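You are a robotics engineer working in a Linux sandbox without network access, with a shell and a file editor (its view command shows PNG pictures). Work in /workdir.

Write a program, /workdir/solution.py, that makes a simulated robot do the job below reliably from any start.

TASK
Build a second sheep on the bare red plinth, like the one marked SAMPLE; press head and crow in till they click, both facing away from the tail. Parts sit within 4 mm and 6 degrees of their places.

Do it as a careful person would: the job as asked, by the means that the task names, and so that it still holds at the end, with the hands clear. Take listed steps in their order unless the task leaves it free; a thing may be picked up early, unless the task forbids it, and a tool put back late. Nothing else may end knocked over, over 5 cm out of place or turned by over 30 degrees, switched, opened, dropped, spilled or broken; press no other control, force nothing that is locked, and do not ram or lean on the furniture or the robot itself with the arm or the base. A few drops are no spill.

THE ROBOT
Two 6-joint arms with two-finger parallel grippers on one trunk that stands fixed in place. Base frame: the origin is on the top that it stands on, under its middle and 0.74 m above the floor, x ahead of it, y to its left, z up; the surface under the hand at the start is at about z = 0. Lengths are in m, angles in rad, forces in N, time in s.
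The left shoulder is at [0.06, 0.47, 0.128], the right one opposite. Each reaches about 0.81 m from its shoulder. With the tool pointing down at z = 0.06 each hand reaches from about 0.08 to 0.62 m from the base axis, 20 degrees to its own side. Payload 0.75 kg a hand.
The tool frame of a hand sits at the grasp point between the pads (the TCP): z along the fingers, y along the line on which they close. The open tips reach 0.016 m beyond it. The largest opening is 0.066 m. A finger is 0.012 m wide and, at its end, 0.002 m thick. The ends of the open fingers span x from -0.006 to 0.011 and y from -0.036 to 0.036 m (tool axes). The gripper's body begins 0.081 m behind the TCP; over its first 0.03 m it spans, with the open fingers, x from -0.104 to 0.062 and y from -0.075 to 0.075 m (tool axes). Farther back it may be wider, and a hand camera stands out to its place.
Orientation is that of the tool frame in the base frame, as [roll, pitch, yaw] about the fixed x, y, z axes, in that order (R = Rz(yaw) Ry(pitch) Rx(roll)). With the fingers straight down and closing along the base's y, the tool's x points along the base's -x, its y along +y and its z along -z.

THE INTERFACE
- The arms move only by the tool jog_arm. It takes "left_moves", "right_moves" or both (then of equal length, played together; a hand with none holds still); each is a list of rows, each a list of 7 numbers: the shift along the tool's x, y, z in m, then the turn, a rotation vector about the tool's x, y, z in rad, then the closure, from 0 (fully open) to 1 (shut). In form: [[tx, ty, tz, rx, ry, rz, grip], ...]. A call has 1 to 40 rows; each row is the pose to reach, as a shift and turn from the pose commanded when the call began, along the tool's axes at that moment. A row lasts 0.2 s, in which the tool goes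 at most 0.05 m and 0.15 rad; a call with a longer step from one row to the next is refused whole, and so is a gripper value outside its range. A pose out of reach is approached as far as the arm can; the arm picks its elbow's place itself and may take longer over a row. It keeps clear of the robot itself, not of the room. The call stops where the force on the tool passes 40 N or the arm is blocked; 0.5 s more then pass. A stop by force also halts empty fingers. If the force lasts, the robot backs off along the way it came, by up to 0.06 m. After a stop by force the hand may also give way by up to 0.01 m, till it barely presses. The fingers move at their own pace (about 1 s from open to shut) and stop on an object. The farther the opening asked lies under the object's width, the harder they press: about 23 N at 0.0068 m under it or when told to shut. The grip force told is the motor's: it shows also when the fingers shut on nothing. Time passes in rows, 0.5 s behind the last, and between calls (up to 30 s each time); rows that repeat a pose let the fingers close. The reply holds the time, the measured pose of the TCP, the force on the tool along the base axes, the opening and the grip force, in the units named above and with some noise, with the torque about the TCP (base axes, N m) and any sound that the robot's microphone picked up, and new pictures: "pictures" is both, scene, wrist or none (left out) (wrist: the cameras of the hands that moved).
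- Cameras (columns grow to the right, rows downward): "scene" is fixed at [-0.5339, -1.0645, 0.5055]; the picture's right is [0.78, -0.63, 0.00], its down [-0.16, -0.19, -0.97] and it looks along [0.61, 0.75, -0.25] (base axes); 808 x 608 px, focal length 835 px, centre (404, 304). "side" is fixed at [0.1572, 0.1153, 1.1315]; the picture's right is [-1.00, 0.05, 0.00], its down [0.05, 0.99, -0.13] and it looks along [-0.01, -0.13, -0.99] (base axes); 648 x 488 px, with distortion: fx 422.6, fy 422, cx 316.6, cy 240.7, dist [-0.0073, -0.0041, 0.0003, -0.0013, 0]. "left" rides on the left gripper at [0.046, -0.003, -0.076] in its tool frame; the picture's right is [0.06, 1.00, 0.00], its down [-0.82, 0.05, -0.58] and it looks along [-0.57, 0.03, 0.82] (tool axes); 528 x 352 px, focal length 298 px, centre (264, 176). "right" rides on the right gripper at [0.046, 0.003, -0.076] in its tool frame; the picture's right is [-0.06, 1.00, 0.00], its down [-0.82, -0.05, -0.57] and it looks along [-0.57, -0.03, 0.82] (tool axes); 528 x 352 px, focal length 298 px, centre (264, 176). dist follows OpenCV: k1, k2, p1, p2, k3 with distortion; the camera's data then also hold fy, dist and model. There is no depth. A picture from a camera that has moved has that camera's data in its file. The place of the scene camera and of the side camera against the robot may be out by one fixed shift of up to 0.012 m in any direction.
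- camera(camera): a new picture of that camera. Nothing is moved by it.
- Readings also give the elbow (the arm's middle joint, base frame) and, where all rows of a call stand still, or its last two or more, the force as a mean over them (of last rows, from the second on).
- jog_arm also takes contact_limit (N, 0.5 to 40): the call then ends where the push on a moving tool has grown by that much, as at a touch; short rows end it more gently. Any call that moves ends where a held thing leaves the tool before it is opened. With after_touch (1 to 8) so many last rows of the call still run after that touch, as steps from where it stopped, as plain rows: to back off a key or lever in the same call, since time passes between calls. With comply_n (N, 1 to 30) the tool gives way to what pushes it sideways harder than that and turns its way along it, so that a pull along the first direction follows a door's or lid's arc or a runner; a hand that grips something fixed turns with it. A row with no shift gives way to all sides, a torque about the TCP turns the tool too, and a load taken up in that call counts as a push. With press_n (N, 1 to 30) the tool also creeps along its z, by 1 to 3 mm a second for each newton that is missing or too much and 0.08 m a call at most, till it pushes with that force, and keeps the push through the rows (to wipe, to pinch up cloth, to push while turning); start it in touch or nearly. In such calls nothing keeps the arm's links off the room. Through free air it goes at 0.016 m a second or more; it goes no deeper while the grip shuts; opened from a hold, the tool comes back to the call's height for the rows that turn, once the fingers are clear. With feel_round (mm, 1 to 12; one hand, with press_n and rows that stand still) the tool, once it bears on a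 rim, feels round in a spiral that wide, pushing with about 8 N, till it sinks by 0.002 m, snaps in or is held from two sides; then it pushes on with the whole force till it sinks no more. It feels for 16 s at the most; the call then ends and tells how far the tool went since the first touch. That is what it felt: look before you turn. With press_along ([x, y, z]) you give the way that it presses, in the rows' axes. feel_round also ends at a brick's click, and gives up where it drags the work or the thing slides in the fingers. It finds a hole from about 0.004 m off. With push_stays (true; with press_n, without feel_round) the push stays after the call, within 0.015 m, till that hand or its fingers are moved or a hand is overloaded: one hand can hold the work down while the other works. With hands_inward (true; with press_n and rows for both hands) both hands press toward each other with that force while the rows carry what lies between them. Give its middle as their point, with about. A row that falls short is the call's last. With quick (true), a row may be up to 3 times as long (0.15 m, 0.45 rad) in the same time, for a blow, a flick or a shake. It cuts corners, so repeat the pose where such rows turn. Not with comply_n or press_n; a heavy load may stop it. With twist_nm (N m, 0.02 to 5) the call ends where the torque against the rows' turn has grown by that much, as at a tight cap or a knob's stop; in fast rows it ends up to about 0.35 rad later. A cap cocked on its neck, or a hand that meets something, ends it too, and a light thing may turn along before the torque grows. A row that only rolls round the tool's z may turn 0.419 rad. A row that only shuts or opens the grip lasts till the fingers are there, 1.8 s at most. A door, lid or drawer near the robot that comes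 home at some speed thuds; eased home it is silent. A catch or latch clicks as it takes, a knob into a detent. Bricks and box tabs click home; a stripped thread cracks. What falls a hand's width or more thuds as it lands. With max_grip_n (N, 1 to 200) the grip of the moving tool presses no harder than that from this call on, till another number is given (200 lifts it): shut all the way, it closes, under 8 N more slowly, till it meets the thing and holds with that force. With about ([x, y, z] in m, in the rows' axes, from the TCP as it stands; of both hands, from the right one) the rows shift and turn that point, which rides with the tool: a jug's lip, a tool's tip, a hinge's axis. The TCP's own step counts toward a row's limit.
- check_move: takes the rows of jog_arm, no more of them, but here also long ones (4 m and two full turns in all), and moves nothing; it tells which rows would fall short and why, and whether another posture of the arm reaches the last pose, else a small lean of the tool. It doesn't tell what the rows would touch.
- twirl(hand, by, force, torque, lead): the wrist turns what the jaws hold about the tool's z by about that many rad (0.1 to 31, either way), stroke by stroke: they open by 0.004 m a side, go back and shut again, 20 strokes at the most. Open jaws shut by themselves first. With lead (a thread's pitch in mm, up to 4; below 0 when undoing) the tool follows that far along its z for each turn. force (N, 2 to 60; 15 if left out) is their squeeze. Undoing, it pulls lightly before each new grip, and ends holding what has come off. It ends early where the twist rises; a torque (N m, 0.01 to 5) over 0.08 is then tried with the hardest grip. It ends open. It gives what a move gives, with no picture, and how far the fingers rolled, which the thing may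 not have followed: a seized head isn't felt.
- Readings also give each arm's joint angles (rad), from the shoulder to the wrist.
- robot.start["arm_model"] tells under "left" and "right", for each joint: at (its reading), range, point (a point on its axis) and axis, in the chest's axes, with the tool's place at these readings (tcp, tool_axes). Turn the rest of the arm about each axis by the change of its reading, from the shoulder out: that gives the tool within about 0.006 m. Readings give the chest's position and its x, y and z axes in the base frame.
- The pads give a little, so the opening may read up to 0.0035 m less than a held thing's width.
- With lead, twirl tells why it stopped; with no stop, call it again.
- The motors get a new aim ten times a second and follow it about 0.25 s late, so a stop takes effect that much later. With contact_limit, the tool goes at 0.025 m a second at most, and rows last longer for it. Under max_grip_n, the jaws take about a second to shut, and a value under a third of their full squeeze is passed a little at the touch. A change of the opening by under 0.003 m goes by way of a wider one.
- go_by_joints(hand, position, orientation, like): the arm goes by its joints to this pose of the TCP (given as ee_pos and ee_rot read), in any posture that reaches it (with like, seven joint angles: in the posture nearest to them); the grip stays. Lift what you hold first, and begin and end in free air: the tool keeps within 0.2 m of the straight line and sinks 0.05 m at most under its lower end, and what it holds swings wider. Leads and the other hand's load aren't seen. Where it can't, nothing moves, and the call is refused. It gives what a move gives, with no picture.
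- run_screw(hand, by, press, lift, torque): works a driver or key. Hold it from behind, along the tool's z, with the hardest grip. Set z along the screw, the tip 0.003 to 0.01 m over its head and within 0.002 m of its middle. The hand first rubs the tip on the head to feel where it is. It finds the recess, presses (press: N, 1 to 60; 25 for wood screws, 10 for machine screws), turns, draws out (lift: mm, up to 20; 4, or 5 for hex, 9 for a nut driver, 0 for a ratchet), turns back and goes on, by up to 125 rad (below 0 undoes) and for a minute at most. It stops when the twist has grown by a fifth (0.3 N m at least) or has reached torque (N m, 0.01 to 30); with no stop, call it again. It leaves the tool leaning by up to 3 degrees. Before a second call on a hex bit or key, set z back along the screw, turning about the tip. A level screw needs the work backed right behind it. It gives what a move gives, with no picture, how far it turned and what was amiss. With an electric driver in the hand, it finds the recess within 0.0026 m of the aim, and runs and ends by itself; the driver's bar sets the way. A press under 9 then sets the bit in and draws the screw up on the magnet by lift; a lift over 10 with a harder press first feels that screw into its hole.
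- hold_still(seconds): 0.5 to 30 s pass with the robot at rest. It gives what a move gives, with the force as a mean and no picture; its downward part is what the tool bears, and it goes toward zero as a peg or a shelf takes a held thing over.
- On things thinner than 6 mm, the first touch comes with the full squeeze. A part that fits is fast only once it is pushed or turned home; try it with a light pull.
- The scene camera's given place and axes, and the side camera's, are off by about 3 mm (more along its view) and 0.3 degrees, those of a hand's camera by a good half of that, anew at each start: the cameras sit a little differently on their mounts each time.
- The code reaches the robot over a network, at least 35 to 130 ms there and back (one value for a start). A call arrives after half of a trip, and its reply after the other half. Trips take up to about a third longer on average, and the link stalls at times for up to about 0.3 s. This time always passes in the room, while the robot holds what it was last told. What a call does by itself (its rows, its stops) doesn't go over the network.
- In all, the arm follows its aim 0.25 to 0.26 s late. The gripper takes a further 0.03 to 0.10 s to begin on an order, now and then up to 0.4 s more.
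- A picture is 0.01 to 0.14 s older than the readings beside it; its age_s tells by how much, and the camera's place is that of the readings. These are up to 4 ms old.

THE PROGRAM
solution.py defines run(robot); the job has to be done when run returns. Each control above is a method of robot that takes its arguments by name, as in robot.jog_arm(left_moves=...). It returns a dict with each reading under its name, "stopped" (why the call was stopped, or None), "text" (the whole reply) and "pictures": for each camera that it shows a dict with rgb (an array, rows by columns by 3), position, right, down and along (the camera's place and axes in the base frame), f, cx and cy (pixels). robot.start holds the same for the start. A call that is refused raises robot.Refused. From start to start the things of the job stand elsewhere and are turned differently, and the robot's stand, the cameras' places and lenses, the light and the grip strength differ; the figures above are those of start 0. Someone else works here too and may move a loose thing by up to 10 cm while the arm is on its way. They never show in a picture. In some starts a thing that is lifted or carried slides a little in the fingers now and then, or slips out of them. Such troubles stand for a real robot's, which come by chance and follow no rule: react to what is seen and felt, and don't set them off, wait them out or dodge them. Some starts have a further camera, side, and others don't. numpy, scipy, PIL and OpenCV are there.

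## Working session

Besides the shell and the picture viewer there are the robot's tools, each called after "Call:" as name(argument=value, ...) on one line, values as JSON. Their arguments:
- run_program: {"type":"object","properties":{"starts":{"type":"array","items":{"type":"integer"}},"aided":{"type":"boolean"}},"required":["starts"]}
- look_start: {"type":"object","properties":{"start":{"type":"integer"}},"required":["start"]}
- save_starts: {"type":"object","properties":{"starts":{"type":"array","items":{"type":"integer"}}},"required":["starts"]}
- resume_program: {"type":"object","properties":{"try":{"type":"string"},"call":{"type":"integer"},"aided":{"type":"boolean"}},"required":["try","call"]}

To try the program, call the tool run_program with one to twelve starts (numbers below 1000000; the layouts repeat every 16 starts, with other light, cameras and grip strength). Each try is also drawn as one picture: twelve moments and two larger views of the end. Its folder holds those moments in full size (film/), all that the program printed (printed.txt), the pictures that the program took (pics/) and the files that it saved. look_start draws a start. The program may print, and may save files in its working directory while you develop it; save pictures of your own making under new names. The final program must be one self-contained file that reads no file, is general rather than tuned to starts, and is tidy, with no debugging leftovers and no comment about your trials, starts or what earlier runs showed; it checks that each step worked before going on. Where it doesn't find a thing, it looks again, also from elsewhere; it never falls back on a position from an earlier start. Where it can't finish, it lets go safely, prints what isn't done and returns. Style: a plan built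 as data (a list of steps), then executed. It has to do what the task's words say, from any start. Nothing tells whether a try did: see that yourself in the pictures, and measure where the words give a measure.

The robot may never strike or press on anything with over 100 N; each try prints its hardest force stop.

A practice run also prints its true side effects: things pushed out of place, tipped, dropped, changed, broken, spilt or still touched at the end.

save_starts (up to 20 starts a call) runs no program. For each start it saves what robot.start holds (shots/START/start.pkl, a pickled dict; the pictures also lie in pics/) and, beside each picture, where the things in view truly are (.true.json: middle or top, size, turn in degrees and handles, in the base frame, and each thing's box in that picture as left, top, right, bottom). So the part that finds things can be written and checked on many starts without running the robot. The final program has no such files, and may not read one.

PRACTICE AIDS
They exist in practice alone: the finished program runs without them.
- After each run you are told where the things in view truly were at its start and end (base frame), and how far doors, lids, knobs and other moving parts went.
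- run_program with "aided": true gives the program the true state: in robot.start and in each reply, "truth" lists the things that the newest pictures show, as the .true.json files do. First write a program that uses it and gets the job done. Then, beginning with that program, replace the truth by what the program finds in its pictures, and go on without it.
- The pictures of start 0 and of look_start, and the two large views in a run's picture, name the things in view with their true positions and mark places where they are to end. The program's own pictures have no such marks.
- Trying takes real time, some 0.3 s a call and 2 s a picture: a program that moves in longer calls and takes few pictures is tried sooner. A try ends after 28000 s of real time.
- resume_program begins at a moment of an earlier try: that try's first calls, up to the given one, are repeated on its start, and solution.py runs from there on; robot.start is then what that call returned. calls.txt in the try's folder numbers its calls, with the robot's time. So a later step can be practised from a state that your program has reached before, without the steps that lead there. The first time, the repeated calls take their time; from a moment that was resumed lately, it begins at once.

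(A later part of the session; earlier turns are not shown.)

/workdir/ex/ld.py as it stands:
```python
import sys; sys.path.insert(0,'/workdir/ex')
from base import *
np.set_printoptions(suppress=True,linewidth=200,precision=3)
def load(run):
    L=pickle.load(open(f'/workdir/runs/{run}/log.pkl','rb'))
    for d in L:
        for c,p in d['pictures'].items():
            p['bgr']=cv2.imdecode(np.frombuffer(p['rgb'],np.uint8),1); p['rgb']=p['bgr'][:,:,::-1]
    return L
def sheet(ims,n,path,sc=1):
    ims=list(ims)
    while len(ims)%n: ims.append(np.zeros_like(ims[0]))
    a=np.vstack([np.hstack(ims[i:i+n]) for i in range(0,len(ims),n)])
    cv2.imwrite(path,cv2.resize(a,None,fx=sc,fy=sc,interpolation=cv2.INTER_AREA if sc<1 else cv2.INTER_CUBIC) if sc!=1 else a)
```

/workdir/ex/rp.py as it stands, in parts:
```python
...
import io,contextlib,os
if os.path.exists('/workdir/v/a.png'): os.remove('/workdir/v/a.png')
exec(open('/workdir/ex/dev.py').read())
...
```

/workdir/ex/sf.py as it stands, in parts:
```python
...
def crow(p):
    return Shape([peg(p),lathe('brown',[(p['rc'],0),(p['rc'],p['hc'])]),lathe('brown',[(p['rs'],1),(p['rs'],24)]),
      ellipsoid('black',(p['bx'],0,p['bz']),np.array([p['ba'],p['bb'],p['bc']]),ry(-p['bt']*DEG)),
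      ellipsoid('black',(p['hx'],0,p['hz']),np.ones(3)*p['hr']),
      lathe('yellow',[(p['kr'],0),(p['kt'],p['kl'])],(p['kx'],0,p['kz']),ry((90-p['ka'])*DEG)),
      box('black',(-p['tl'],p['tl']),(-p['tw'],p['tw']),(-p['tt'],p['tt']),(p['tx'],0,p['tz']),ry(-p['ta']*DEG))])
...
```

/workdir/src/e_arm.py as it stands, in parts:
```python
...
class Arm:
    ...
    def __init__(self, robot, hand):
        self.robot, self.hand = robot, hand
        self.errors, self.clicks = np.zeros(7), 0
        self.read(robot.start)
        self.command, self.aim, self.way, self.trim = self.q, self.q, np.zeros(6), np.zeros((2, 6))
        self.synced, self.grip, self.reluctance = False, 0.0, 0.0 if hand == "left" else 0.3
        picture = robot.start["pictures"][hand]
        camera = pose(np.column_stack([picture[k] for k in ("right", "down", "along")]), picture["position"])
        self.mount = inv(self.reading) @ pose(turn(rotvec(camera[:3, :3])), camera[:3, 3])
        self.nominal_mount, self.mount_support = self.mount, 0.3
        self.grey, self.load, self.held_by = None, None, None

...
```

Call:
run_program(starts=[0,1,2,3,4,5,6,7,8,9,10,11], aided=true)

```text
start 0: the program ran to its end; ended at 583 s after 420 calls; force stops 0; side effects: none; picture: runs/016_start0/film.png
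truly, at the start (base frame, m): red drilled plinth middle [0.322, 0.173, 0.02], turned 179.0 degrees; black dowel leg middle [0.199, 0.366, 0.048], turned -90.0 degrees; black dowel leg middle [0.251, 0.366, 0.048], turned -90.0 degrees; black dowel leg middle [0.199, 0.314, 0.048], turned -90.0 degrees; black dowel leg middle [0.251, 0.314, 0.048], turned -90.0 degrees; woolly sheep body middle [0.4, 0.369, 0.03], turned -97.0 degrees; black sheep head middle [0.103, -0.097, 0.012], turned -7.0 degrees; wooden crow middle [0.149, 0.069, 0.009], turned 65.0 degrees; cracked chimney middle [0.265, -0.405, 0.062], turned -90.0 degrees; yellow acorn finial middle [0.317, -0.25, 0.175], turned -90.0 degrees; yellow acorn finial middle [0.224, -0.304, 0.175], turned -90.0 degrees; scrap tray middle [0.275, -0.54, 0.015], turned -90.0 degrees; leaflet middle [0.584, -0.33, 0.133], turned -90.0 degrees; round lantern roof middle [0.255, -0.25, 0.189], turned -90.0 degrees; white chimney middle [0.255, -0.25, 0.086], turned -90.0 degrees; black candle lantern middle [0.255, -0.25, 0.084], turned -90.0 degrees
truly, at the end (base frame, m): red drilled plinth middle [0.322, 0.173, 0.02], turned 179.0 degrees; black dowel leg middle [0.353, 0.185, 0.06], turned -82.0 degrees; black dowel leg middle [0.353, 0.161, 0.06], turned -146.0 degrees; black dowel leg middle [0.291, 0.186, 0.06], turned -99.0 degrees; black dowel leg middle [0.291, 0.161, 0.06], turned -103.0 degrees; woolly sheep body middle [0.317, 0.173, 0.115], turned -179.0 degrees; black sheep head middle [0.368, 0.174, 0.163], turned -179.0 degrees; wooden crow middle [0.293, 0.173, 0.162], turned 178.0 degrees; yellow acorn finial middle [0.224, -0.304, 0.175], turned -90.0 degrees; yellow acorn finial middle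 [0.317, -0.25, 0.175], turned -90.0 degrees; cracked chimney middle [0.265, -0.405, 0.062], turned -90.0 degrees; round lantern roof middle [0.255, -0.25, 0.189], turned -90.0 degrees; scrap tray middle [0.275, -0.54, 0.015], turned -90.0 degrees; yellow acorn finial middle [0.224, -0.196, 0.175], turned -90.0 degrees; white chimney middle [0.255, -0.25, 0.086], turned -90.0 degrees; leaflet middle [0.584, -0.33, 0.133], turned -90.0 degrees
put leg 1 in place: the leg did not enter its hole
put leg 1 in place: the leg did not enter its hole
put leg 4 in place: the leg did not enter its hole
The second sheep is built.
wall 701

start 1: the program ran to its end; ended at 998 s after 432 calls; force stops 0; side effects: none; picture: runs/016_start1/film.png
truly, at the start (base frame, m): red drilled plinth middle [0.181, 0.054, 0.02], turned 76.0 degrees; black dowel leg middle [0.199, 0.266, 0.048], turned -90.0 degrees; black dowel leg middle [0.251, 0.266, 0.048], turned -90.0 degrees; black dowel leg middle [0.199, 0.214, 0.048], turned -90.0 degrees; black dowel leg middle [0.251, 0.214, 0.048], turned -90.0 degrees; woolly sheep body middle [0.258, 0.397, 0.03], turned 32.0 degrees; black sheep head middle [0.244, -0.068, 0.021], turned 135.0 degrees; wooden crow middle [0.307, -0.193, 0.008], turned -57.0 degrees; leaflet middle [0.584, -0.43, 0.133], turned -90.0 degrees; yellow acorn finial middle [0.317, -0.35, 0.175], turned -90.0 degrees; cracked chimney middle [0.265, -0.505, 0.062], turned -89.0 degrees; round lantern roof middle [0.255, -0.35, 0.189], turned -90.0 degrees; white chimney middle [0.255, -0.35, 0.086], turned -90.0 degrees; yellow acorn finial middle [0.224, -0.404, 0.175], turned -90.0 degrees; black candle lantern middle [0.255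, -0.35, 0.084], turned -90.0 degrees; scrap tray middle [0.275, -0.64, 0.015], turned -90.0 degrees
truly, at the end (base frame, m): red drilled plinth middle [0.181, 0.054, 0.02], turned 76.0 degrees; black dowel leg middle [0.199, 0.266, 0.048], turned -90.0 degrees; black dowel leg middle [0.251, 0.266, 0.048], turned -90.0 degrees; black dowel leg middle [0.199, 0.214, 0.048], turned -90.0 degrees; black dowel leg middle [0.251, 0.214, 0.048], turned -90.0 degrees; woolly sheep body middle [0.258, 0.397, 0.03], turned 32.0 degrees; black sheep head middle [0.244, -0.068, 0.021], turned 135.0 degrees; wooden crow middle [0.307, -0.193, 0.008], turned -57.0 degrees; yellow acorn finial middle [0.317, -0.35, 0.175], turned -90.0 degrees; yellow acorn finial middle [0.224, -0.404, 0.175], turned -90.0 degrees; round lantern roof middle [0.255, -0.35, 0.189], turned -90.0 degrees; yellow acorn finial middle [0.224, -0.296, 0.175], turned -90.0 degrees; cracked chimney middle [0.265, -0.505, 0.062], turned -89.0 degrees; white chimney middle [0.255, -0.35, 0.086], turned -90.0 degrees; black candle lantern middle [0.255, -0.35, 0.084], turned -90.0 degrees; leaflet middle [0.584, -0.43, 0.133], turned -90.0 degrees
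find the things: the head can't be found
find the things: the head can't be found
find the things: the head can't be found
find the things: the head can't be found
find the things: the head can't be found
find the things: the head can't be found
find the things: the head can't be found
find the things: the head can't be found
Not done: find the things; put leg 1 in place; press leg 1 home; put leg 2 in place; press leg 2 home; put leg 3 in place; press leg 3 home; put leg 4 in place; press leg 4 home; put the body in place; press the body home; put the head in place; turn the head away from the tail; press the head home; put the crow in place; turn the crow away from the tail; press the crow home
wall 1073

start 2: the program ran to its end; ended at 509 s after 320 calls; force stops 0; side effects: none; picture: runs/016_start2/film.png
truly, at the start (base frame, m): red drilled plinth middle [0.37, 0.083, 0.02], turned -177.0 degrees; black dowel leg middle [0.249, 0.266, 0.048], turned -90.0 degrees; black dowel leg middle [0.301, 0.266, 0.048], turned -90.0 degrees; black dowel leg middle [0.249, 0.214, 0.048], turned -90.0 degrees; black dowel leg middle [0.301, 0.214, 0.048], turned -90.0 degrees; woolly sheep body middle [0.502, 0.234, 0.03], turned -42.0 degrees; black sheep head middle [0.21, 0.058, 0.012], turned -26.0 degrees; wooden crow middle [0.449, -0.064, 0.009], turned -97.0 degrees; yellow acorn finial middle [0.367, -0.35, 0.175], turned -90.0 degrees; yellow acorn finial middle [0.274, -0.404, 0.175], turned -90.0 degrees; round lantern roof middle [0.305, -0.35, 0.189], turned -90.0 degrees; cracked chimney middle [0.315, -0.505, 0.062], turned -90.0 degrees; white chimney middle [0.305, -0.35, 0.086], turned -90.0 degrees; yellow acorn finial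 middle [0.274, -0.296, 0.175], turned -90.0 degrees; black candle lantern middle [0.305, -0.35, 0.084], turned -90.0 degrees; leaflet middle [0.634, -0.43, 0.133], turned -90.0 degrees
truly, at the end (base frame, m): red drilled plinth middle [0.371, 0.083, 0.02], turned -177.0 degrees; black dowel leg middle [0.401, 0.097, 0.06], turned -98.0 degrees; black dowel leg middle [0.301, 0.266, 0.048], turned -90.0 degrees; black dowel leg middle [0.249, 0.214, 0.048], turned -90.0 degrees; black dowel leg middle [0.301, 0.214, 0.048], turned -90.0 degrees; woolly sheep body middle [0.502, 0.234, 0.03], turned -42.0 degrees; black sheep head middle [0.21, 0.058, 0.012], turned -26.0 degrees; wooden crow middle [0.449, -0.064, 0.009], turned -97.0 degrees; yellow acorn finial middle [0.274, -0.404, 0.175], turned -90.0 degrees; yellow acorn finial middle [0.367, -0.35, 0.175], turned -90.0 degrees; round lantern roof middle [0.305, -0.35, 0.189], turned -90.0 degrees; yellow acorn finial middle [0.274, -0.296, 0.175], turned -90.0 degrees; cracked chimney middle [0.315, -0.505, 0.062], turned -90.0 degrees; white chimney middle [0.305, -0.35, 0.086], turned -90.0 degrees; black candle lantern middle [0.305, -0.35, 0.084], turned -90.0 degrees; scrap tray middle [0.325, -0.64, 0.015], turned -90.0 degrees
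put leg 1 in place: the leg did not enter its hole
press leg 1 home: the leg did not go home
press leg 1 home: the leg did not go home
press leg 1 home: the leg did not go home
press leg 1 home: the leg did not go home
press leg 1 home: the leg did not go home
press leg 1 home: the leg did not go home
press leg 1 home: the leg is not in its hole
put leg 1 in place: the leg is not where it was
put leg 1 in place: the leg is not where it was
put leg 1 in place: the leg is not where it was
put leg 1 in place: the leg is not where it was
put leg 1 in place: the leg is not where it was
put leg 1 in place: the leg is not where it was
Not done: put leg 1 in place; press leg 1 home; put leg 2 in place; press leg 2 home; put leg 3 in place; press leg 3 home; put leg 4 in place; press leg 4 home; put the body in place; press the body home; put the head in place; turn the head away from the tail; press the head home; put the crow in place; turn the crow away from the tail; press the crow home
wall 541

start 3: the program ran to its end; ended at 78 s after 46 calls; force stops 0; side effects: sheep leg is still touched; picture: runs/016_start3/film.png
truly, at the start (base frame, m): red drilled plinth middle [0.398, 0.064, 0.02], turned -44.0 degrees; black dowel leg middle [0.249, 0.266, 0.048], turned -90.0 degrees; black dowel leg middle [0.301, 0.266, 0.048], turned -90.0 degrees; black dowel leg middle [0.249, 0.214, 0.048], turned -90.0 degrees; black dowel leg middle [0.301, 0.214, 0.048], turned -90.0 degrees; woolly sheep body middle [0.398, 0.27, 0.03], turned 107.0 degrees; black sheep head middle [0.21, 0.097, 0.012], turned 33.0 degrees; wooden crow middle [0.412, -0.205, 0.009], turned 135.0 degrees; yellow acorn finial middle [0.367, -0.35, 0.175], turned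 -90.0 degrees; yellow acorn finial middle [0.274, -0.404, 0.175], turned -90.0 degrees; round lantern roof middle [0.305, -0.35, 0.189], turned -90.0 degrees; cracked chimney middle [0.315, -0.505, 0.062], turned -90.0 degrees; white chimney middle [0.305, -0.35, 0.086], turned -90.0 degrees; yellow acorn finial middle [0.274, -0.296, 0.175], turned -90.0 degrees; black candle lantern middle [0.305, -0.35, 0.084], turned -90.0 degrees; leaflet middle [0.634, -0.43, 0.133], turned -90.0 degrees
truly, at the end (base frame, m): red drilled plinth middle [0.398, 0.064, 0.02], turned -44.0 degrees; black dowel leg middle [0.249, 0.266, 0.048], turned -90.0 degrees; black dowel leg middle [0.333, 0.409, 0.28], turned -62.0 degrees; black dowel leg middle [0.249, 0.214, 0.048], turned -90.0 degrees; black dowel leg middle [0.301, 0.214, 0.048], turned -90.0 degrees; woolly sheep body middle [0.398, 0.27, 0.03], turned 107.0 degrees; black sheep head middle [0.21, 0.097, 0.012], turned 33.0 degrees; wooden crow middle [0.412, -0.205, 0.009], turned 135.0 degrees; yellow acorn finial middle [0.274, -0.404, 0.175], turned -90.0 degrees; yellow acorn finial middle [0.367, -0.35, 0.175], turned -90.0 degrees; round lantern roof middle [0.305, -0.35, 0.189], turned -90.0 degrees; yellow acorn finial middle [0.274, -0.296, 0.175], turned -90.0 degrees; cracked chimney middle [0.315, -0.505, 0.062], turned -90.0 degrees; white chimney middle [0.305, -0.35, 0.086], turned -90.0 degrees; black candle lantern middle [0.305, -0.35, 0.084], turned -90.0 degrees; scrap tray middle [0.325, -0.64, 0.015], turned -90.0 degrees
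put leg 1 in place: the leg is not where it was
put leg 1 in place: the leg is not where it was
put leg 1 in place: the leg is not where it was
put leg 1 in place: the leg is not where it was
put leg 1 in place: the leg is not where it was
put leg 1 in place: the leg is not where it was
put leg 1 in place: the leg is not where it was
put leg 1 in place: the leg is not where it was
Not done: put leg 1 in place; press leg 1 home; put leg 2 in place; press leg 2 home; put leg 3 in place; press leg 3 home; put leg 4 in place; press leg 4 home; put the body in place; press the body home; put the head in place; turn the head away from the tail; press the head home; put the crow in place; turn the crow away from the tail; press the crow home
wall 120

start 4: the program ran to its end; ended at 350 s after 271 calls; force stops 0; side effects: none; picture: runs/016_start4/film.png
truly, at the start (base frame, m): red drilled plinth middle [0.281, 0.072, 0.02], turned -79.0 degrees; black dowel leg middle [0.249, 0.266, 0.048], turned -90.0 degrees; black dowel leg middle [0.301, 0.266, 0.048], turned -90.0 degrees; black dowel leg middle [0.249, 0.214, 0.048], turned -90.0 degrees; black dowel leg middle [0.301, 0.214, 0.048], turned -90.0 degrees; woolly sheep body middle [0.42, 0.217, 0.03], turned -105.0 degrees; black sheep head middle [0.378, 0.032, 0.012], turned -115.0 degrees; wooden crow middle [0.381, -0.259, 0.008], turned 38.0 degrees; yellow acorn finial middle [0.274, -0.296, 0.175], turned -90.0 degrees; finished sample sheep middle [0.578, 0.086, 0.097], turned -116.0 degrees; round lantern roof middle [0.305, -0.35, 0.189], turned -90.0 degrees; yellow acorn finial middle [0.367, -0.35, 0.175], turned -90.0 degrees; white chimney middle [0.305, -0.35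, 0.086], turned -90.0 degrees; black candle lantern middle [0.305, -0.35, 0.084], turned -90.0 degrees; yellow acorn finial middle [0.274, -0.404, 0.175], turned -90.0 degrees
truly, at the end (base frame, m): red drilled plinth middle [0.281, 0.072, 0.02], turned -79.0 degrees; black dowel leg middle [0.249, 0.266, 0.048], turned -90.0 degrees; black dowel leg middle [0.299, 0.044, 0.06], turned -109.0 degrees; black dowel leg middle [0.249, 0.214, 0.048], turned -90.0 degrees; black dowel leg middle [0.301, 0.214, 0.048], turned -90.0 degrees; woolly sheep body middle [0.42, 0.217, 0.03], turned -105.0 degrees; black sheep head middle [0.378, 0.032, 0.012], turned -115.0 degrees; wooden crow middle [0.381, -0.259, 0.008], turned 38.0 degrees; yellow acorn finial middle [0.274, -0.404, 0.175], turned -90.0 degrees; yellow acorn finial middle [0.367, -0.35, 0.175], turned -90.0 degrees; round lantern roof middle [0.305, -0.35, 0.189], turned -90.0 degrees; yellow acorn finial middle [0.274, -0.296, 0.175], turned -90.0 degrees; cracked chimney middle [0.315, -0.505, 0.062], turned -90.0 degrees; white chimney middle [0.305, -0.35, 0.086], turned -90.0 degrees; black candle lantern middle [0.305, -0.35, 0.084], turned -90.0 degrees; scrap tray middle [0.325, -0.64, 0.015], turned -90.0 degrees
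press leg 1 home: the leg did not go home
press leg 1 home: the leg did not go home
press leg 1 home: the leg did not go home
press leg 1 home: the leg did not go home
press leg 1 home: the leg did not go home
press leg 1 home: the leg did not go home
press leg 1 home: the leg did not go home
press leg 1 home: the leg did not go home
Not done: press leg 1 home; put leg 2 in place; press leg 2 home; put leg 3 in place; press leg 3 home; put leg 4 in place; press leg 4 home; put the body in place; press the body home; put the head in place; turn the head away from the tail; press the head home; put the crow in place; turn the crow away from the tail; press the crow home
wall 374

start 5: the program ran to its end; ended at 843 s after 427 calls; force stops 0; side effects: none; picture: runs/016_start5/film.png
truly, at the start (base frame, m): red drilled plinth middle [0.278, 0.092, 0.02], turned -3.0 degrees; black dowel leg middle [0.249, 0.266, 0.048], turned -90.0 degrees; black dowel leg middle [0.301, 0.266, 0.048], turned -90.0 degrees; black dowel leg middle [0.249, 0.214, 0.048], turned -90.0 degrees; black dowel leg middle [0.301, 0.214, 0.048], turned -90.0 degrees; woolly sheep body middle [0.491, 0.296, 0.03], turned -79.0 degrees; black sheep head middle [0.17, -0.159, 0.012], turned 1.0 degrees; wooden crow middle [0.162, 0.019, 0.009], turned -14.0 degrees; yellow acorn finial middle [0.274, -0.296, 0.175], turned -90.0 degrees; finished sample sheep middle [0.529, 0.025, 0.097], turned -73.0 degrees; round lantern roof middle [0.305, -0.35, 0.189], turned -90.0 degrees; yellow acorn finial middle [0.367, -0.35, 0.175], turned -90.0 degrees; white chimney middle [0.305, -0.35, 0.086], turned -90.0 degrees; black candle lantern middle [0.305, -0.35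, 0.084], turned -90.0 degrees; yellow acorn finial middle [0.274, -0.404, 0.175], turned -90.0 degrees
truly, at the end (base frame, m): red drilled plinth middle [0.278, 0.092, 0.02], turned -3.0 degrees; black dowel leg middle [0.309, 0.103, 0.06], turned -100.0 degrees; black dowel leg middle [0.308, 0.078, 0.06], turned -172.0 degrees; black dowel leg middle [0.249, 0.214, 0.048], turned -90.0 degrees; black dowel leg middle [0.301, 0.214, 0.048], turned -90.0 degrees; woolly sheep body middle [0.491, 0.296, 0.03], turned -79.0 degrees; black sheep head middle [0.17, -0.159, 0.012], turned 1.0 degrees; wooden crow middle [0.162, 0.019, 0.009], turned -14.0 degrees; yellow acorn finial middle [0.274, -0.404, 0.175], turned -90.0 degrees; yellow acorn finial middle [0.367, -0.35, 0.175], turned -90.0 degrees; round lantern roof middle [0.305, -0.35, 0.189], turned -90.0 degrees; yellow acorn finial middle [0.274, -0.296, 0.175], turned -90.0 degrees; cracked chimney middle [0.315, -0.505, 0.062], turned -90.0 degrees; white chimney middle [0.305, -0.35, 0.086], turned -90.0 degrees; black candle lantern middle [0.305, -0.35, 0.084], turned -90.0 degrees; scrap tray middle [0.325, -0.64, 0.015], turned -90.0 degrees
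put leg 1 in place: the leg did not enter its hole
put leg 1 in place: the leg did not enter its hole
press leg 1 home: the leg did not go home
put leg 2 in place: the leg did not enter its hole
put leg 2 in place: the leg is not where it was
press leg 2 home: the leg can't be found
put leg 2 in place: the leg is not where it was
put leg 2 in place: the leg can't be found
put leg 2 in place: the leg can't be found
put leg 2 in place: the leg can't be found
put leg 2 in place: the leg can't be found
put leg 2 in place: the leg is not where it was
Not done: put leg 2 in place; press leg 2 home; put leg 3 in place; press leg 3 home; put leg 4 in place; press leg 4 home; put the body in place; press the body home; put the head in place; turn the head away from the tail; press the head home; put the crow in place; turn the crow away from the tail; press the crow home
wall 897

start 6: the program ran to its end; ended at 71 s after 47 calls; force stops 0; side effects: sheep leg is still touched; picture: runs/016_start6/film.png
truly, at the start (base frame, m): red drilled plinth middle [0.403, 0.052, 0.02], turned 53.0 degrees; black dowel leg middle [0.249, 0.266, 0.048], turned -90.0 degrees; black dowel leg middle [0.301, 0.266, 0.048], turned -90.0 degrees; black dowel leg middle [0.249, 0.214, 0.048], turned -90.0 degrees; black dowel leg middle [0.301, 0.214, 0.048], turned -90.0 degrees; woolly sheep body middle [0.312, 0.334, 0.03], turned -163.0 degrees; black sheep head middle [0.167, -0.036, 0.012], turned -3.0 degrees; wooden crow middle [0.422, -0.151, 0.009], turned -3.0 degrees; yellow acorn finial middle [0.274, -0.296, 0.175], turned -90.0 degrees; round lantern roof middle [0.305, -0.35, 0.189], turned -90.0 degrees; yellow acorn finial middle [0.367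, -0.35, 0.175], turned -90.0 degrees; white chimney middle [0.305, -0.35, 0.086], turned -90.0 degrees; finished sample sheep middle [0.577, 0.083, 0.097], turned -92.0 degrees; black candle lantern middle [0.305, -0.35, 0.084], turned -90.0 degrees
truly, at the end (base frame, m): red drilled plinth middle [0.403, 0.052, 0.02], turned 53.0 degrees; black dowel leg middle [0.249, 0.266, 0.048], turned -90.0 degrees; black dowel leg middle [0.33, 0.405, 0.283], turned -58.0 degrees; black dowel leg middle [0.249, 0.214, 0.048], turned -90.0 degrees; black dowel leg middle [0.301, 0.214, 0.048], turned -90.0 degrees; woolly sheep body middle [0.312, 0.334, 0.03], turned -163.0 degrees; black sheep head middle [0.167, -0.036, 0.012], turned -3.0 degrees; wooden crow middle [0.422, -0.151, 0.009], turned -3.0 degrees; yellow acorn finial middle [0.367, -0.35, 0.175], turned -90.0 degrees; round lantern roof middle [0.305, -0.35, 0.189], turned -90.0 degrees; yellow acorn finial middle [0.274, -0.296, 0.175], turned -90.0 degrees; cracked chimney middle [0.315, -0.505, 0.062], turned -90.0 degrees; white chimney middle [0.305, -0.35, 0.086], turned -90.0 degrees; black candle lantern middle [0.305, -0.35, 0.084], turned -90.0 degrees; scrap tray middle [0.325, -0.64, 0.015], turned -90.0 degrees; leaflet middle [0.634, -0.43, 0.133], turned -90.0 degrees
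put leg 1 in place: the leg is not where it was
put leg 1 in place: the leg is not where it was
put leg 1 in place: the leg is not where it was
put leg 1 in place: the leg is not where it was
put leg 1 in place: the leg is not where it was
put leg 1 in place: the leg is not where it was
put leg 1 in place: the leg is not where it was
put leg 1 in place: the leg is not where it was
Not done: put leg 1 in place; press leg 1 home; put leg 2 in place; press leg 2 home; put leg 3 in place; press leg 3 home; put leg 4 in place; press leg 4 home; put the body in place; press the body home; put the head in place; turn the head away from the tail; press the head home; put the crow in place; turn the crow away from the tail; press the crow home
wall 114

start 7: the program ran to its end; ended at 955 s after 699 calls; force stops 0; side effects: sheep leg is still touched; picture: runs/016_start7/film.png
truly, at the start (base frame, m): red drilled plinth middle [0.386, 0.063, 0.02], turned 101.0 degrees; black dowel leg middle [0.249, 0.316, 0.048], turned -90.0 degrees; black dowel leg middle [0.301, 0.316, 0.048], turned -90.0 degrees; black dowel leg middle [0.249, 0.264, 0.048], turned -90.0 degrees; black dowel leg middle [0.301, 0.264, 0.048], turned -90.0 degrees; woolly sheep body middle [0.233, 0.144, 0.03], turned 90.0 degrees; black sheep head middle [0.197, -0.073, 0.012], turned 120.0 degrees; wooden crow middle [0.466, -0.07, 0.009], turned 167.0 degrees; yellow acorn finial middle [0.274, -0.246, 0.175], turned -90.0 degrees; round lantern roof middle [0.305, -0.3, 0.189], turned -90.0 degrees; finished sample sheep middle [0.546, 0.095, 0.097], turned -87.0 degrees; white chimney middle [0.305, -0.3, 0.086], turned -90.0 degrees; black candle lantern middle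 [0.305, -0.3, 0.084], turned -90.0 degrees
truly, at the end (base frame, m): red drilled plinth middle [0.386, 0.062, 0.02], turned 101.0 degrees; black dowel leg middle [0.38, 0.029, 0.06], turned -113.0 degrees; black dowel leg middle [0.368, 0.09, 0.06], turned -113.0 degrees; black dowel leg middle [0.336, 0.416, 0.283], turned -84.0 degrees; black dowel leg middle [0.392, 0.095, 0.06], turned -90.0 degrees; woolly sheep body middle [0.233, 0.144, 0.03], turned 90.0 degrees; black sheep head middle [0.197, -0.073, 0.012], turned 120.0 degrees; wooden crow middle [0.466, -0.07, 0.009], turned 167.0 degrees; yellow acorn finial middle [0.367, -0.3, 0.175], turned -90.0 degrees; round lantern roof middle [0.305, -0.3, 0.189], turned -90.0 degrees; cracked chimney middle [0.315, -0.455, 0.062], turned -90.0 degrees; yellow acorn finial middle [0.274, -0.246, 0.175], turned -90.0 degrees; white chimney middle [0.305, -0.3, 0.086], turned -90.0 degrees; scrap tray middle [0.325, -0.59, 0.015], turned -90.0 degrees; black candle lantern middle [0.305, -0.3, 0.084], turned -90.0 degrees; leaflet middle [0.634, -0.38, 0.133], turned -90.0 degrees
put leg 1 in place: the leg did not enter its hole
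put leg 1 in place: the leg did not enter its hole
put leg 1 in place: the leg did not enter its hole
put leg 1 in place: the leg is not where it was
press leg 1 home: the leg did not go home
press leg 1 home: the leg did not go home
press leg 1 home: the leg did not go home
press leg 1 home: the leg did not go home
press leg 1 home: the leg did not go home
press leg 1 home: the leg did not go home
press leg 1 home: the leg did not go home
put leg 2 in place: the leg did not enter its hole
put leg 2 in place: the leg did not enter its hole
put leg 3 in place: the leg is not where it was
put leg 3 in place: the leg is not where it was
put leg 3 in place: the leg did not enter its hole
put leg 3 in place: the leg did not enter its hole
put leg 3 in place: the leg did not enter its hole
press leg 3 home: the leg did not go home
press leg 3 home: the leg did not go home
press leg 3 home: the leg did not go home
press leg 3 home: the leg did not go home
press leg 3 home: the leg did not go home
put leg 4 in place: the leg did not enter its hole
put leg 4 in place: no free way for the left arm
put leg 4 in place: no free way for the left arm
put leg 4 in place: no free way for the left arm
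put leg 4 in place: no free way for the left arm
put leg 4 in place: no free way for the left arm
put leg 4 in place: no free way for the left arm
put leg 4 in place: no free way for the left arm
Not done: put leg 4 in place; press leg 4 home; put the body in place; press the body home; put the head in place; turn the head away from the tail; press the head home; put the crow in place; turn the crow away from the tail; press the crow home
wall 1091

start 8: the program ran to its end; ended at 962 s after 575 calls; force stops 0; side effects: none; picture: runs/016_start8/film.png
truly, at the start (base frame, m): red drilled plinth middle [0.274, 0.186, 0.02], turned 97.0 degrees; black dowel leg middle [0.199, 0.366, 0.048], turned -90.0 degrees; black dowel leg middle [0.251, 0.366, 0.048], turned -90.0 degrees; black dowel leg middle [0.199, 0.314, 0.048], turned -90.0 degrees; black dowel leg middle [0.251, 0.314, 0.048], turned -90.0 degrees; woolly sheep body middle [0.366, 0.407, 0.03], turned 75.0 degrees; black sheep head middle [0.103, 0.049, 0.012], turned -46.0 degrees; wooden crow middle [0.281, -0.077, 0.014], turned 108.0 degrees; cracked chimney middle [0.265, -0.405, 0.062], turned -90.0 degrees; yellow acorn finial middle [0.317, -0.25, 0.175], turned -90.0 degrees; yellow acorn finial middle [0.224, -0.304, 0.175], turned -90.0 degrees; scrap tray middle [0.275, -0.54, 0.015], turned -90.0 degrees; leaflet middle [0.584, -0.33, 0.133], turned -90.0 degrees; round lantern roof middle [0.255, -0.25, 0.189], turned -90.0 degrees; white chimney middle [0.255, -0.25, 0.086], turned -90.0 degrees; black candle lantern middle [0.255, -0.25, 0.084], turned -90.0 degrees
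truly, at the end (base frame, m): red drilled plinth middle [0.275, 0.185, 0.02], turned 97.0 degrees; black dowel leg middle [0.266, 0.152, 0.06], turned -116.0 degrees; black dowel leg middle [0.259, 0.214, 0.06], turned -116.0 degrees; black dowel leg middle [0.291, 0.156, 0.06], turned -83.0 degrees; black dowel leg middle [0.283, 0.217, 0.06], turned -79.0 degrees; woolly sheep body middle [0.274, 0.19, 0.115], turned 97.0 degrees; black sheep head middle [0.28, 0.14, 0.162], turned 98.0 degrees; wooden crow middle [0.281, -0.077, 0.014], turned 108.0 degrees; yellow acorn finial middle [0.224, -0.304, 0.175], turned -90.0 degrees; yellow acorn finial middle [0.317, -0.25, 0.175], turned -90.0 degrees; cracked chimney middle [0.265, -0.405, 0.062], turned -90.0 degrees; round lantern roof middle [0.255, -0.25, 0.189], turned -90.0 degrees; yellow acorn finial middle [0.224, -0.196, 0.175], turned -90.0 degrees; scrap tray middle [0.275, -0.54, 0.015], turned -90.0 degrees; white chimney middle [0.255, -0.25, 0.086], turned -90.0 degrees; black candle lantern middle [0.255, -0.25, 0.084], turned -90.0 degrees
find the things: the crow can't be found
find the things: the crow can't be found
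press leg 2 home: the leg did not go home
put leg 4 in place: the leg did not enter its hole
put leg 4 in place: the leg did not enter its hole
press leg 4 home: the leg did not go home
press leg 4 home: the leg did not go home
put the head in place: the head is not where it was
put the crow in place: no grip on the crow
put the crow in place: no grip on the crow
put the crow in place: no grip on the crow
put the crow in place: no grip on the crow
put the crow in place: no grip on the crow
put the crow in place: no grip on the crow
put the crow in place: no grip on the crow
put the crow in place: no grip on the crow
Not done: put the crow in place; turn the crow away from the tail; press the crow home
wall 1116

start 9: the program ran to its end; ended at 184 s after 134 calls; force stops 0; side effects: sheep leg is still touched; picture: runs/016_start9/film.png
truly, at the start (base frame, m): red drilled plinth middle [0.227, 0.066, 0.02], turned 176.0 degrees; black dowel leg middle [0.249, 0.316, 0.048], turned -90.0 degrees; black dowel leg middle [0.301, 0.316, 0.048], turned -90.0 degrees; black dowel leg middle [0.249, 0.264, 0.048], turned -90.0 degrees; black dowel leg middle [0.301, 0.264, 0.048], turned -90.0 degrees; woolly sheep body middle [0.435, 0.203, 0.03], turned -60.0 degrees; black sheep head middle [0.204, 0.249, 0.012], turned 144.0 degrees; wooden crow middle [0.212, -0.077, 0.008], turned 63.0 degrees; cracked chimney middle [0.315, -0.455, 0.062], turned -90.0 degrees; yellow acorn finial middle [0.274, -0.354, 0.175], turned -90.0 degrees; yellow acorn finial middle [0.367, -0.3, 0.175], turned -90.0 degrees; round lantern roof middle [0.305, -0.3, 0.189], turned -90.0 degrees; white chimney middle [0.305, -0.3, 0.086], turned -90.0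 degrees; scrap tray middle [0.325, -0.59, 0.015], turned -90.0 degrees; yellow acorn finial middle [0.274, -0.246, 0.175], turned -90.0 degrees; black candle lantern middle [0.305, -0.3, 0.084], turned -90.0 degrees
truly, at the end (base frame, m): red drilled plinth middle [0.227, 0.066, 0.02], turned 176.0 degrees; black dowel leg middle [0.249, 0.316, 0.048], turned -90.0 degrees; black dowel leg middle [0.335, 0.411, 0.286], turned 153.0 degrees; black dowel leg middle [0.249, 0.264, 0.048], turned -90.0 degrees; black dowel leg middle [0.301, 0.264, 0.048], turned -90.0 degrees; woolly sheep body middle [0.435, 0.203, 0.03], turned -60.0 degrees; black sheep head middle [0.204, 0.249, 0.012], turned 144.0 degrees; wooden crow middle [0.212, -0.077, 0.008], turned 63.0 degrees; yellow acorn finial middle [0.274, -0.354, 0.175], turned -90.0 degrees; yellow acorn finial middle [0.367, -0.3, 0.175], turned -90.0 degrees; round lantern roof middle [0.305, -0.3, 0.189], turned -90.0 degrees; cracked chimney middle [0.315, -0.455, 0.062], turned -90.0 degrees; yellow acorn finial middle [0.274, -0.246, 0.175], turned -90.0 degrees; white chimney middle [0.305, -0.3, 0.086], turned -90.0 degrees; scrap tray middle [0.325, -0.59, 0.015], turned -90.0 degrees; black candle lantern middle [0.305, -0.3, 0.084], turned -90.0 degrees
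put leg 1 in place: the leg did not enter its hole
put leg 1 in place: the leg did not enter its hole
put leg 1 in place: the leg did not enter its hole
put leg 1 in place: the leg is not where it was
put leg 1 in place: the leg is not where it was
put leg 1 in place: the leg is not where it was
put leg 1 in place: the leg is not where it was
put leg 1 in place: the leg is not where it was
Not done: put leg 1 in place; press leg 1 home; put leg 2 in place; press leg 2 home; put leg 3 in place; press leg 3 home; put leg 4 in place; press leg 4 home; put the body in place; press the body home; put the head in place; turn the head away from the tail; press the head home; put the crow in place; turn the crow away from the tail; press the crow home
wall 261

start 10: the program ran to its end; ended at 676 s after 423 calls; force stops 0; side effects: none; picture: runs/016_start10/film.png
truly, at the start (base frame, m): red drilled plinth middle [0.154, 0.084, 0.02], turned 0.0 degrees; black dowel leg middle [0.249, 0.316, 0.048], turned -90.0 degrees; black dowel leg middle [0.301, 0.316, 0.048], turned -90.0 degrees; black dowel leg middle [0.249, 0.264, 0.048], turned -90.0 degrees; black dowel leg middle [0.301, 0.264, 0.048], turned -90.0 degrees; woolly sheep body middle [0.442, 0.113, 0.03], turned -87.0 degrees; black sheep head middle [0.427, -0.09, 0.018], turned 96.0 degrees; wooden crow middle [0.286, 0.072, 0.009], turned 85.0 degrees; cracked chimney middle [0.315, -0.455, 0.062], turned -90.0 degrees; yellow acorn finial middle [0.274, -0.354, 0.175], turned -90.0 degrees; yellow acorn finial middle [0.367, -0.3, 0.175], turned -90.0 degrees; round lantern roof middle [0.305, -0.3, 0.189], turned -90.0 degrees; white chimney middle [0.305, -0.3, 0.086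], turned -90.0 degrees; scrap tray middle [0.325, -0.59, 0.015], turned -90.0 degrees; yellow acorn finial middle [0.274, -0.246, 0.175], turned -90.0 degrees; black candle lantern middle [0.305, -0.3, 0.084], turned -90.0 degrees
truly, at the end (base frame, m): red drilled plinth middle [0.154, 0.084, 0.02], turned 0.0 degrees; black dowel leg middle [0.123, 0.096, 0.06], turned -138.0 degrees; black dowel leg middle [0.185, 0.096, 0.06], turned -140.0 degrees; black dowel leg middle [0.123, 0.071, 0.06], turned -102.0 degrees; black dowel leg middle [0.185, 0.071, 0.06], turned -123.0 degrees; woolly sheep body middle [0.148, 0.084, 0.115], turned 180.0 degrees; black sheep head middle [0.199, 0.083, 0.162], turned -180.0 degrees; wooden crow middle [0.286, 0.072, 0.009], turned 85.0 degrees; yellow acorn finial middle [0.274, -0.354, 0.175], turned -90.0 degrees; yellow acorn finial middle [0.367, -0.3, 0.175], turned -90.0 degrees; round lantern roof middle [0.305, -0.3, 0.189], turned -90.0 degrees; cracked chimney middle [0.315, -0.455, 0.062], turned -90.0 degrees; yellow acorn finial middle [0.274, -0.246, 0.175], turned -90.0 degrees; white chimney middle [0.305, -0.3, 0.086], turned -90.0 degrees; scrap tray middle [0.325, -0.59, 0.015], turned -90.0 degrees; black candle lantern middle [0.305, -0.3, 0.084], turned -90.0 degrees
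put leg 2 in place: the leg did not enter its hole
put leg 2 in place: the leg did not enter its hole
put the body in place: no free way for the left arm
put the head in place: the head is not where it was
put the crow in place: the crow is not where it was
put the crow in place: the crow is not where it was
put the crow in place: the crow is not where it was
put the crow in place: the crow is not where it was
put the crow in place: the crow is not where it was
put the crow in place: the crow is not where it was
put the crow in place: the crow is not where it was
put the crow in place: the crow is not where it was
Not done: put the crow in place; turn the crow away from the tail; press the crow home
wall 820

start 11: the program ran to its end; ended at 183 s after 129 calls; force stops 0; side effects: sheep leg is still touched; picture: runs/016_start11/film.png
truly, at the start (base frame, m): red drilled plinth middle [0.189, 0.092, 0.02], turned 90.0 degrees; black dowel leg middle [0.249, 0.266, 0.048], turned -90.0 degrees; black dowel leg middle [0.301, 0.266, 0.048], turned -90.0 degrees; black dowel leg middle [0.249, 0.214, 0.048], turned -90.0 degrees; black dowel leg middle [0.301, 0.214, 0.048], turned -90.0 degrees; woolly sheep body middle [0.46, 0.243, 0.03], turned -169.0 degrees; black sheep head middle [0.297, 0.009, 0.012], turned 165.0 degrees; wooden crow middle [0.392, 0.127, 0.008], turned 33.0 degrees; yellow acorn finial middle [0.274, -0.296, 0.175], turned -90.0 degrees; round lantern roof middle [0.305, -0.35, 0.189], turned -90.0 degrees; yellow acorn finial middle [0.367, -0.35, 0.175], turned -90.0 degrees; finished sample sheep middle [0.592, 0.058, 0.097], turned -79.0 degrees; white chimney middle [0.305, -0.35, 0.086], turned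 -90.0 degrees; black candle lantern middle [0.305, -0.35, 0.084], turned -90.0 degrees
truly, at the end (base frame, m): red drilled plinth middle [0.189, 0.092, 0.02], turned 90.0 degrees; black dowel leg middle [0.332, 0.406, 0.283], turned -120.0 degrees; black dowel leg middle [0.177, 0.123, 0.06], turned -122.0 degrees; black dowel leg middle [0.249, 0.214, 0.048], turned -90.0 degrees; black dowel leg middle [0.202, 0.123, 0.06], turned -81.0 degrees; woolly sheep body middle [0.46, 0.243, 0.03], turned -169.0 degrees; black sheep head middle [0.297, 0.009, 0.012], turned 165.0 degrees; wooden crow middle [0.392, 0.127, 0.008], turned 33.0 degrees; yellow acorn finial middle [0.367, -0.35, 0.175], turned -90.0 degrees; round lantern roof middle [0.305, -0.35, 0.189], turned -90.0 degrees; yellow acorn finial middle [0.274, -0.296, 0.175], turned -90.0 degrees; cracked chimney middle [0.315, -0.505, 0.062], turned -90.0 degrees; white chimney middle [0.305, -0.35, 0.086], turned -90.0 degrees; black candle lantern middle [0.305, -0.35, 0.084], turned -90.0 degrees; scrap tray middle [0.325, -0.64, 0.015], turned -90.0 degrees; leaflet middle [0.634, -0.43, 0.133], turned -90.0 degrees
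put leg 3 in place: no free way for the left arm
put leg 3 in place: no free way for the left arm
put leg 3 in place: no free way for the left arm
put leg 3 in place: no free way for the left arm
put leg 3 in place: no free way for the left arm
put leg 3 in place: no free way for the left arm
put leg 3 in place: no free way for the left arm
put leg 3 in place: no free way for the left arm
Not done: put leg 3 in place; press leg 3 home; put leg 4 in place; press leg 4 home; put the body in place; press the body home; put the head in place; turn the head away from the tail; press the head home; put the crow in place; turn the crow away from the tail; press the crow home
wall 241
```

```bash
cd /workdir
for s in 0 3 2; do echo == $s; grep -v "search" runs/016_start$s/trace.txt | sed -n '3,32p' | cut -c1-110; done
```

```text
== 0
c24 --- 2 put leg 1 in place (call 24)
c24 grip leg 0.6s left cost 0.93 w10/24 at [ 0.  0. 68.] slope 0 tilt 0
c28 rack s=0.83/250 m=0.92 [-0.2  0.1  0.2] [-0.4 -1.1  0.9]
c33 leg s=0.84/47 m=0.84 [ 0.  -0.1  0.1] [-0.   0.5  0.1]
c34 grasped leg gap 8.6
c36 leg* s=0.82/42 m=0.82 [ 0.2 -0.5 -0.5] [0.6 0.2 0.1]
c38 plinth s=0.94/98 m=0.81 [ 0.  0. -0.] [ 0.1 -0.5 -0.1]
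c38 leg* s=0.86/44 m=0.86 [ 0.3 -0.1  0.1] [ 0.1  0.3 -0. ]
c40 plinth s=0.90/89 m=0.73 [-0.   0.   0.1] [ 0.4 -0.5 -0. ]
c40 leg* s=0.88/45 m=0.88 [ 0.   0.1 -0. ] [-0.1 -0.  -0.1]
c45 leg* s=0.70/37 m=0.70 [ 1.1 -0.3 -0. ] [ 0.4  1.4 -0.2]
c45 plinth s=0.89/79 m=0.63 [ 0. -0. -0.] [-0.2  0.1  0.2]
c48 leg* s=0.73/40 m=0.73 [ 1.4 -0.4  0. ] [ 0.4  1.7 -0.1]
c48 plinth s=0.89/78 m=0.62 [ 0.  0. -0.] [-0.2 -0.2  0.1]
c51 leg* s=0.69/36 m=0.69 [-0.6  0.2  0. ] [-0.3 -0.9  0. ]
c51 plinth s=0.90/84 m=0.74 [ 0. -0.  0.] [ 0.1  0.2 -0.1]
c53 lower goal 15 got 20.6 F[ 1. -2. 11.]
c53 PRINT put leg 1 in place: the leg did not enter its hole
c53 --- 3 recover (call 53)
c54 --- 4 put leg 1 in place (call 54)
c56 plinth s=0.89/91 m=0.69 [ 0.   0.  -0.1] [-0.3  0.2 -0.2]
c56 leg* s=0.89/47 m=0.89 [-0.8  0.   0.1] [-0.1 -1.   0.3]
c58 plinth s=0.92/92 m=0.78 [-0.   0.  -0.1] [-0.  -0.3 -0. ]
c58 leg* s=0.88/46 m=0.88 [ 0. -0.  0.] [-0.   0.  -0.1]
c63 leg* s=0.82/45 m=0.82 [ 1.6 -0.7  0. ] [ 0.7  1.9 -0.2]
c63 plinth s=0.91/78 m=0.68 [ 0.  -0.   0.1] [0.2 0.1 0.4]
c66 leg* s=0.71/41 m=0.71 [ 1.7 -0.5  0. ] [ 0.6  2.  -0.1]
c66 plinth s=0.92/77 m=0.71 [0.  0.  0.1] [-0.1  0.  -0.1]
c69 leg* s=0.75/42 m=0.75 [-0.6  0.3  0. ] [-0.4 -0.9  0. ]
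c69 plinth s=0.92/85 m=0.79 [ 0.  0. -0.] [-0.  0. -0.]
== 3
c22 --- 2 put leg 1 in place (call 22)
c22 grip leg 3.5s left cost 1.10 w10/24 at [ 0. -0. 67.] slope 15 tilt 15
c26 rack s=0.92/193 m=0.89 [ 0.2 -0.2  0.1] [1.2 0.2 0.6]
c32 leg s=0.79/31 m=0.79 [-0.   0.1 -0.1] [-0.4 -0.2  0.1]
c33 grasped leg gap 8.7
c35 leg* s=0.68/21 m=0.68 [ 2.   2.8 -1.4] [-3.4  2.6 -0.8]
c37 plinth s=0.95/156 m=0.87 [-0.  -0.1 -0.1] [ 0.3 -0.4  0.5]
c37 leg* s=0.27/8 m=0.27 [-0.  -0.5 -0. ] [ 0.6  0.  -0.1]
c37 PRINT put leg 1 in place: the leg is not where it was
c37 --- 3 recover (call 37)
c38 leg* s=0.31/8 m=0.31 [-1.3 -2.7 -0.3] [ 3.1 -1.7  1.1]
c38 PRINT put leg 1 in place: the leg is not where it was
c38 --- 4 recover (call 38)
c39 leg* s=0.36/10 m=0.36 [-1.4 -2.7 -0.5] [ 3.2 -1.7  1.1]
c39 PRINT put leg 1 in place: the leg is not where it was
c39 --- 5 recover (call 39)
c40 leg* s=0.39/11 m=0.39 [-1.4 -2.7 -0.3] [ 3.2 -1.7  1.1]
c40 PRINT put leg 1 in place: the leg is not where it was
c40 --- 6 recover (call 40)
c41 leg* s=0.34/9 m=0.34 [-1.4 -2.7 -0.4] [ 3.1 -1.7  1.1]
c41 PRINT put leg 1 in place: the leg is not where it was
c41 --- 7 recover (call 41)
c42 leg* s=0.33/9 m=0.33 [-1.4 -2.7 -0.3] [ 3.1 -1.7  1.1]
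c42 PRINT put leg 1 in place: the leg is not where it was
c42 --- 8 recover (call 42)
c43 leg* s=0.38/10 m=0.38 [-1.4 -2.6 -0.2] [ 3.1 -1.7  1.1]
c43 PRINT put leg 1 in place: the leg is not where it was
c43 --- 9 recover (call 43)
c44 leg* s=0.36/10 m=0.36 [-1.3 -2.6 -0.3] [ 3.  -1.6  1. ]
c44 PRINT put leg 1 in place: the leg is not where it was
== 2
c39 --- 2 put leg 1 in place (call 39)
c39 grip leg 0.5s left cost 0.67 w10/24 at [ 0.  0. 68.] slope 0 tilt 0
c43 rack s=0.74/213 m=0.96 [-0.1  0.3 -0.2] [-2.3 -0.6 -0. ]
c49 leg s=0.85/45 m=0.85 [-0.  -0.2  0. ] [0.4 0.7 0. ]
c50 grasped leg gap 8.5
c52 leg* s=0.81/38 m=0.81 [-0.1  0.1  0.2] [-0.1 -0.2 -0.1]
c54 plinth s=0.94/101 m=0.81 [ 0.  -0.1 -0.5] [-0.8 -2.4  0.5]
c54 leg* s=0.88/42 m=0.88 [ 0.3 -0.3  0.1] [ 0.4  0.3 -0. ]
c56 plinth s=0.93/98 m=0.81 [-0.   0.   0.2] [-0.1 -0.5 -0.3]
c56 leg* s=0.81/39 m=0.81 [-0.1 -0.   0. ] [-0.  -0.1 -0.2]
c63 leg* s=0.75/38 m=0.75 [ 1.3 -0.8  0. ] [ 0.9  1.7 -0.2]
c63 plinth s=0.94/89 m=0.77 [ 0.  -0.  -0.2] [ 0.1  0.1 -0.3]
c67 leg* s=0.68/36 m=0.68 [ 1.1 -0.8  0.1] [ 0.9  1.3 -0.2]
c67 plinth s=0.93/84 m=0.73 [0. 0. 0.] [-0.3  0.1  0.1]
c72 leg* s=0.58/31 m=0.58 [-0.2  0.4  0. ] [-0.4 -0.4  0. ]
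c72 plinth s=0.94/93 m=0.81 [ 0. -0. -0.] [ 0.2  0.  -0.1]
c73 lower goal 15 got 24.7 F[ 1. -1.  3.]
c73 PRINT put leg 1 in place: the leg did not enter its hole
c73 --- 3 recover (call 73)
c74 --- 4 put leg 1 in place (call 74)
c76 plinth s=0.94/98 m=0.81 [ 0.  0. -0.] [ 0.1  0.1 -0.2]
c76 leg* s=0.86/41 m=0.86 [-2.1  1.3  0.1] [-1.6 -2.6  0.3]
c78 plinth s=0.94/96 m=0.83 [-0.  0.  0.] [ 0.1 -0.1  0.6]
c78 leg* s=0.88/42 m=0.88 [-0.  -0.   0.1] [ 0.  -0.1 -0.1]
c86 leg* s=0.85/44 m=0.85 [ 1.4 -1.2  0.1] [ 1.5  1.7 -0.3]
c86 plinth s=0.93/90 m=0.74 [-0.  -0.   0.1] [-0.1  0.  -0.3]
c91 leg* s=0.73/37 m=0.73 [-0.5  0.6  0. ] [-0.7 -0.7  0.1]
c91 plinth s=0.92/94 m=0.76 [ 0.  0. -0.] [-0.2  0.  -0.4]
c96 leg* s=0.79/41 m=0.79 [ 0.4 -0.5  0. ] [ 0.6  0.4 -0.3]
c96 plinth s=0.93/93 m=0.79 [-0.  -0.  -0.1] [0.3 0.1 0.3]
```

```bash
cd /workdir; export OMP_NUM_THREADS=1; cat > ex/crop.py <<'E'
# crop.py RUN:call ... : enlarged middle part of raw pictures
from lib import *
ims=[]; Ls={}
for a in sys.argv[1:]:
    r,cs=a.split(':'); L=load(r)
    for c in cs.split(','):
        p=list(L[int(c)]['pictures'].values())[0]; im=(255*(p['bgr'][40:260,194:334]/255.)**.7).astype(np.uint8)
        im=cv2.resize(im,None,fx=2,fy=2,interpolation=cv2.INTER_CUBIC); cv2.putText(im,f'{r[4:]} c{c}',(3,12),0,.45,(255,255,0),1); ims.append(im)
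sheet(ims,min(6,len(ims)),'/workdir/v/a.png')
E
python ex/crop.py 016_start0:33,40,45,48 016_start3:35,37; grep -h -A3 "lower goal -2" runs/016_start4/trace.txt runs/016_start2/trace.txt | cut -c1-110| head; grep -h "sits leg" runs/016_start*/trace.txt | awk 'NR%3==0' | cut -c1-90 | head -20
```

```text
c80 lower goal -2 got 6.1 F[ 3. -5.  4.]
c85 plinth s=0.91/100 m=0.66 [ 0.   0.  -0.1] [0.  0.3 0.2]
c85 leg s=0.56/24 m=0.56 [ 0.2 -0.4  0.1] [0.5 0.9 0. ]
c85 sits leg [ 1.1  1.4 10.9][ 0.3 -0.7 60. ] home=False
--
c106 lower goal -2 got -0.6 F[ 6. -4. 14.]
c111 plinth s=0.89/115 m=0.50 [ 0.  -0.   0.1] [ 0.1 -0.2 -0.4]
c111 leg s=0.76/29 m=0.76 [-1.1  0.6  0. ] [ 1.7  0.6 -0.4]
c111 sits leg [0.8 0.2 4.5][-1.8 -0.7 89.9] home=False
c192 sits leg [0. 0. 0.][0. 0. 0.] home=True
c138 sits leg [0. 0. 0.][0. 0. 0.] home=True
c72 sits leg [0. 0. 0.][0. 0. 0.] home=True
c111 sits leg [0.8 0.2 4.5][-1.8 -0.7 89.9] home=False
c129 sits leg [-0.2  0.5  3.9][-0.6 -1.  90.3] home=False
c177 sits leg [-1.3 -1.1  3.4][-0.8  0.8 90.5] home=False
c200 sits leg [-2.9 -0.9  2.9][ 0.5  1.6 90.5] home=False
c237 sits leg [-4.7 -0.   2.5][ 2.   2.3 90.4] home=False
c107 sits leg [-1.2  0.5 10.3][ 2.1 -1.7 60.3] home=False
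c132 sits leg [-1.1  0.4  9.6][ 2.1 -1.7 60.7] home=False
c176 sits leg [-1.4 -0.3  8.9][ 1.7 -1.  61.1] home=False
c202 sits leg [-1.4 -0.6  8.3][ 1.3 -0.6 61.6] home=False
c244 sits leg [-0.1 -2.3  7.7][-0.5 -0.7 61.8] home=False
c109 sits leg [0.1 0.6 2.9][-0.9 -0.6 89.7] home=False
c129 sits leg [0. 0. 0.][0. 0. 0.] home=True
c169 sits leg [ 1.4 -0.3  4.5][   0.    -1.6 -119.4] home=False
c191 sits leg [1.2 0.9 4. ][   0.6   -0.8 -119.1] home=False
c232 sits leg [1.8 1.  3.5][   1.1   -1.1 -118.7] home=False
c251 sits leg [1.9 1.5 3. ][   1.6   -0.6 -118.7] home=False
c285 sits leg [1.9 1.4 2.6][   1.7   -0.4 -118.5] home=False
```

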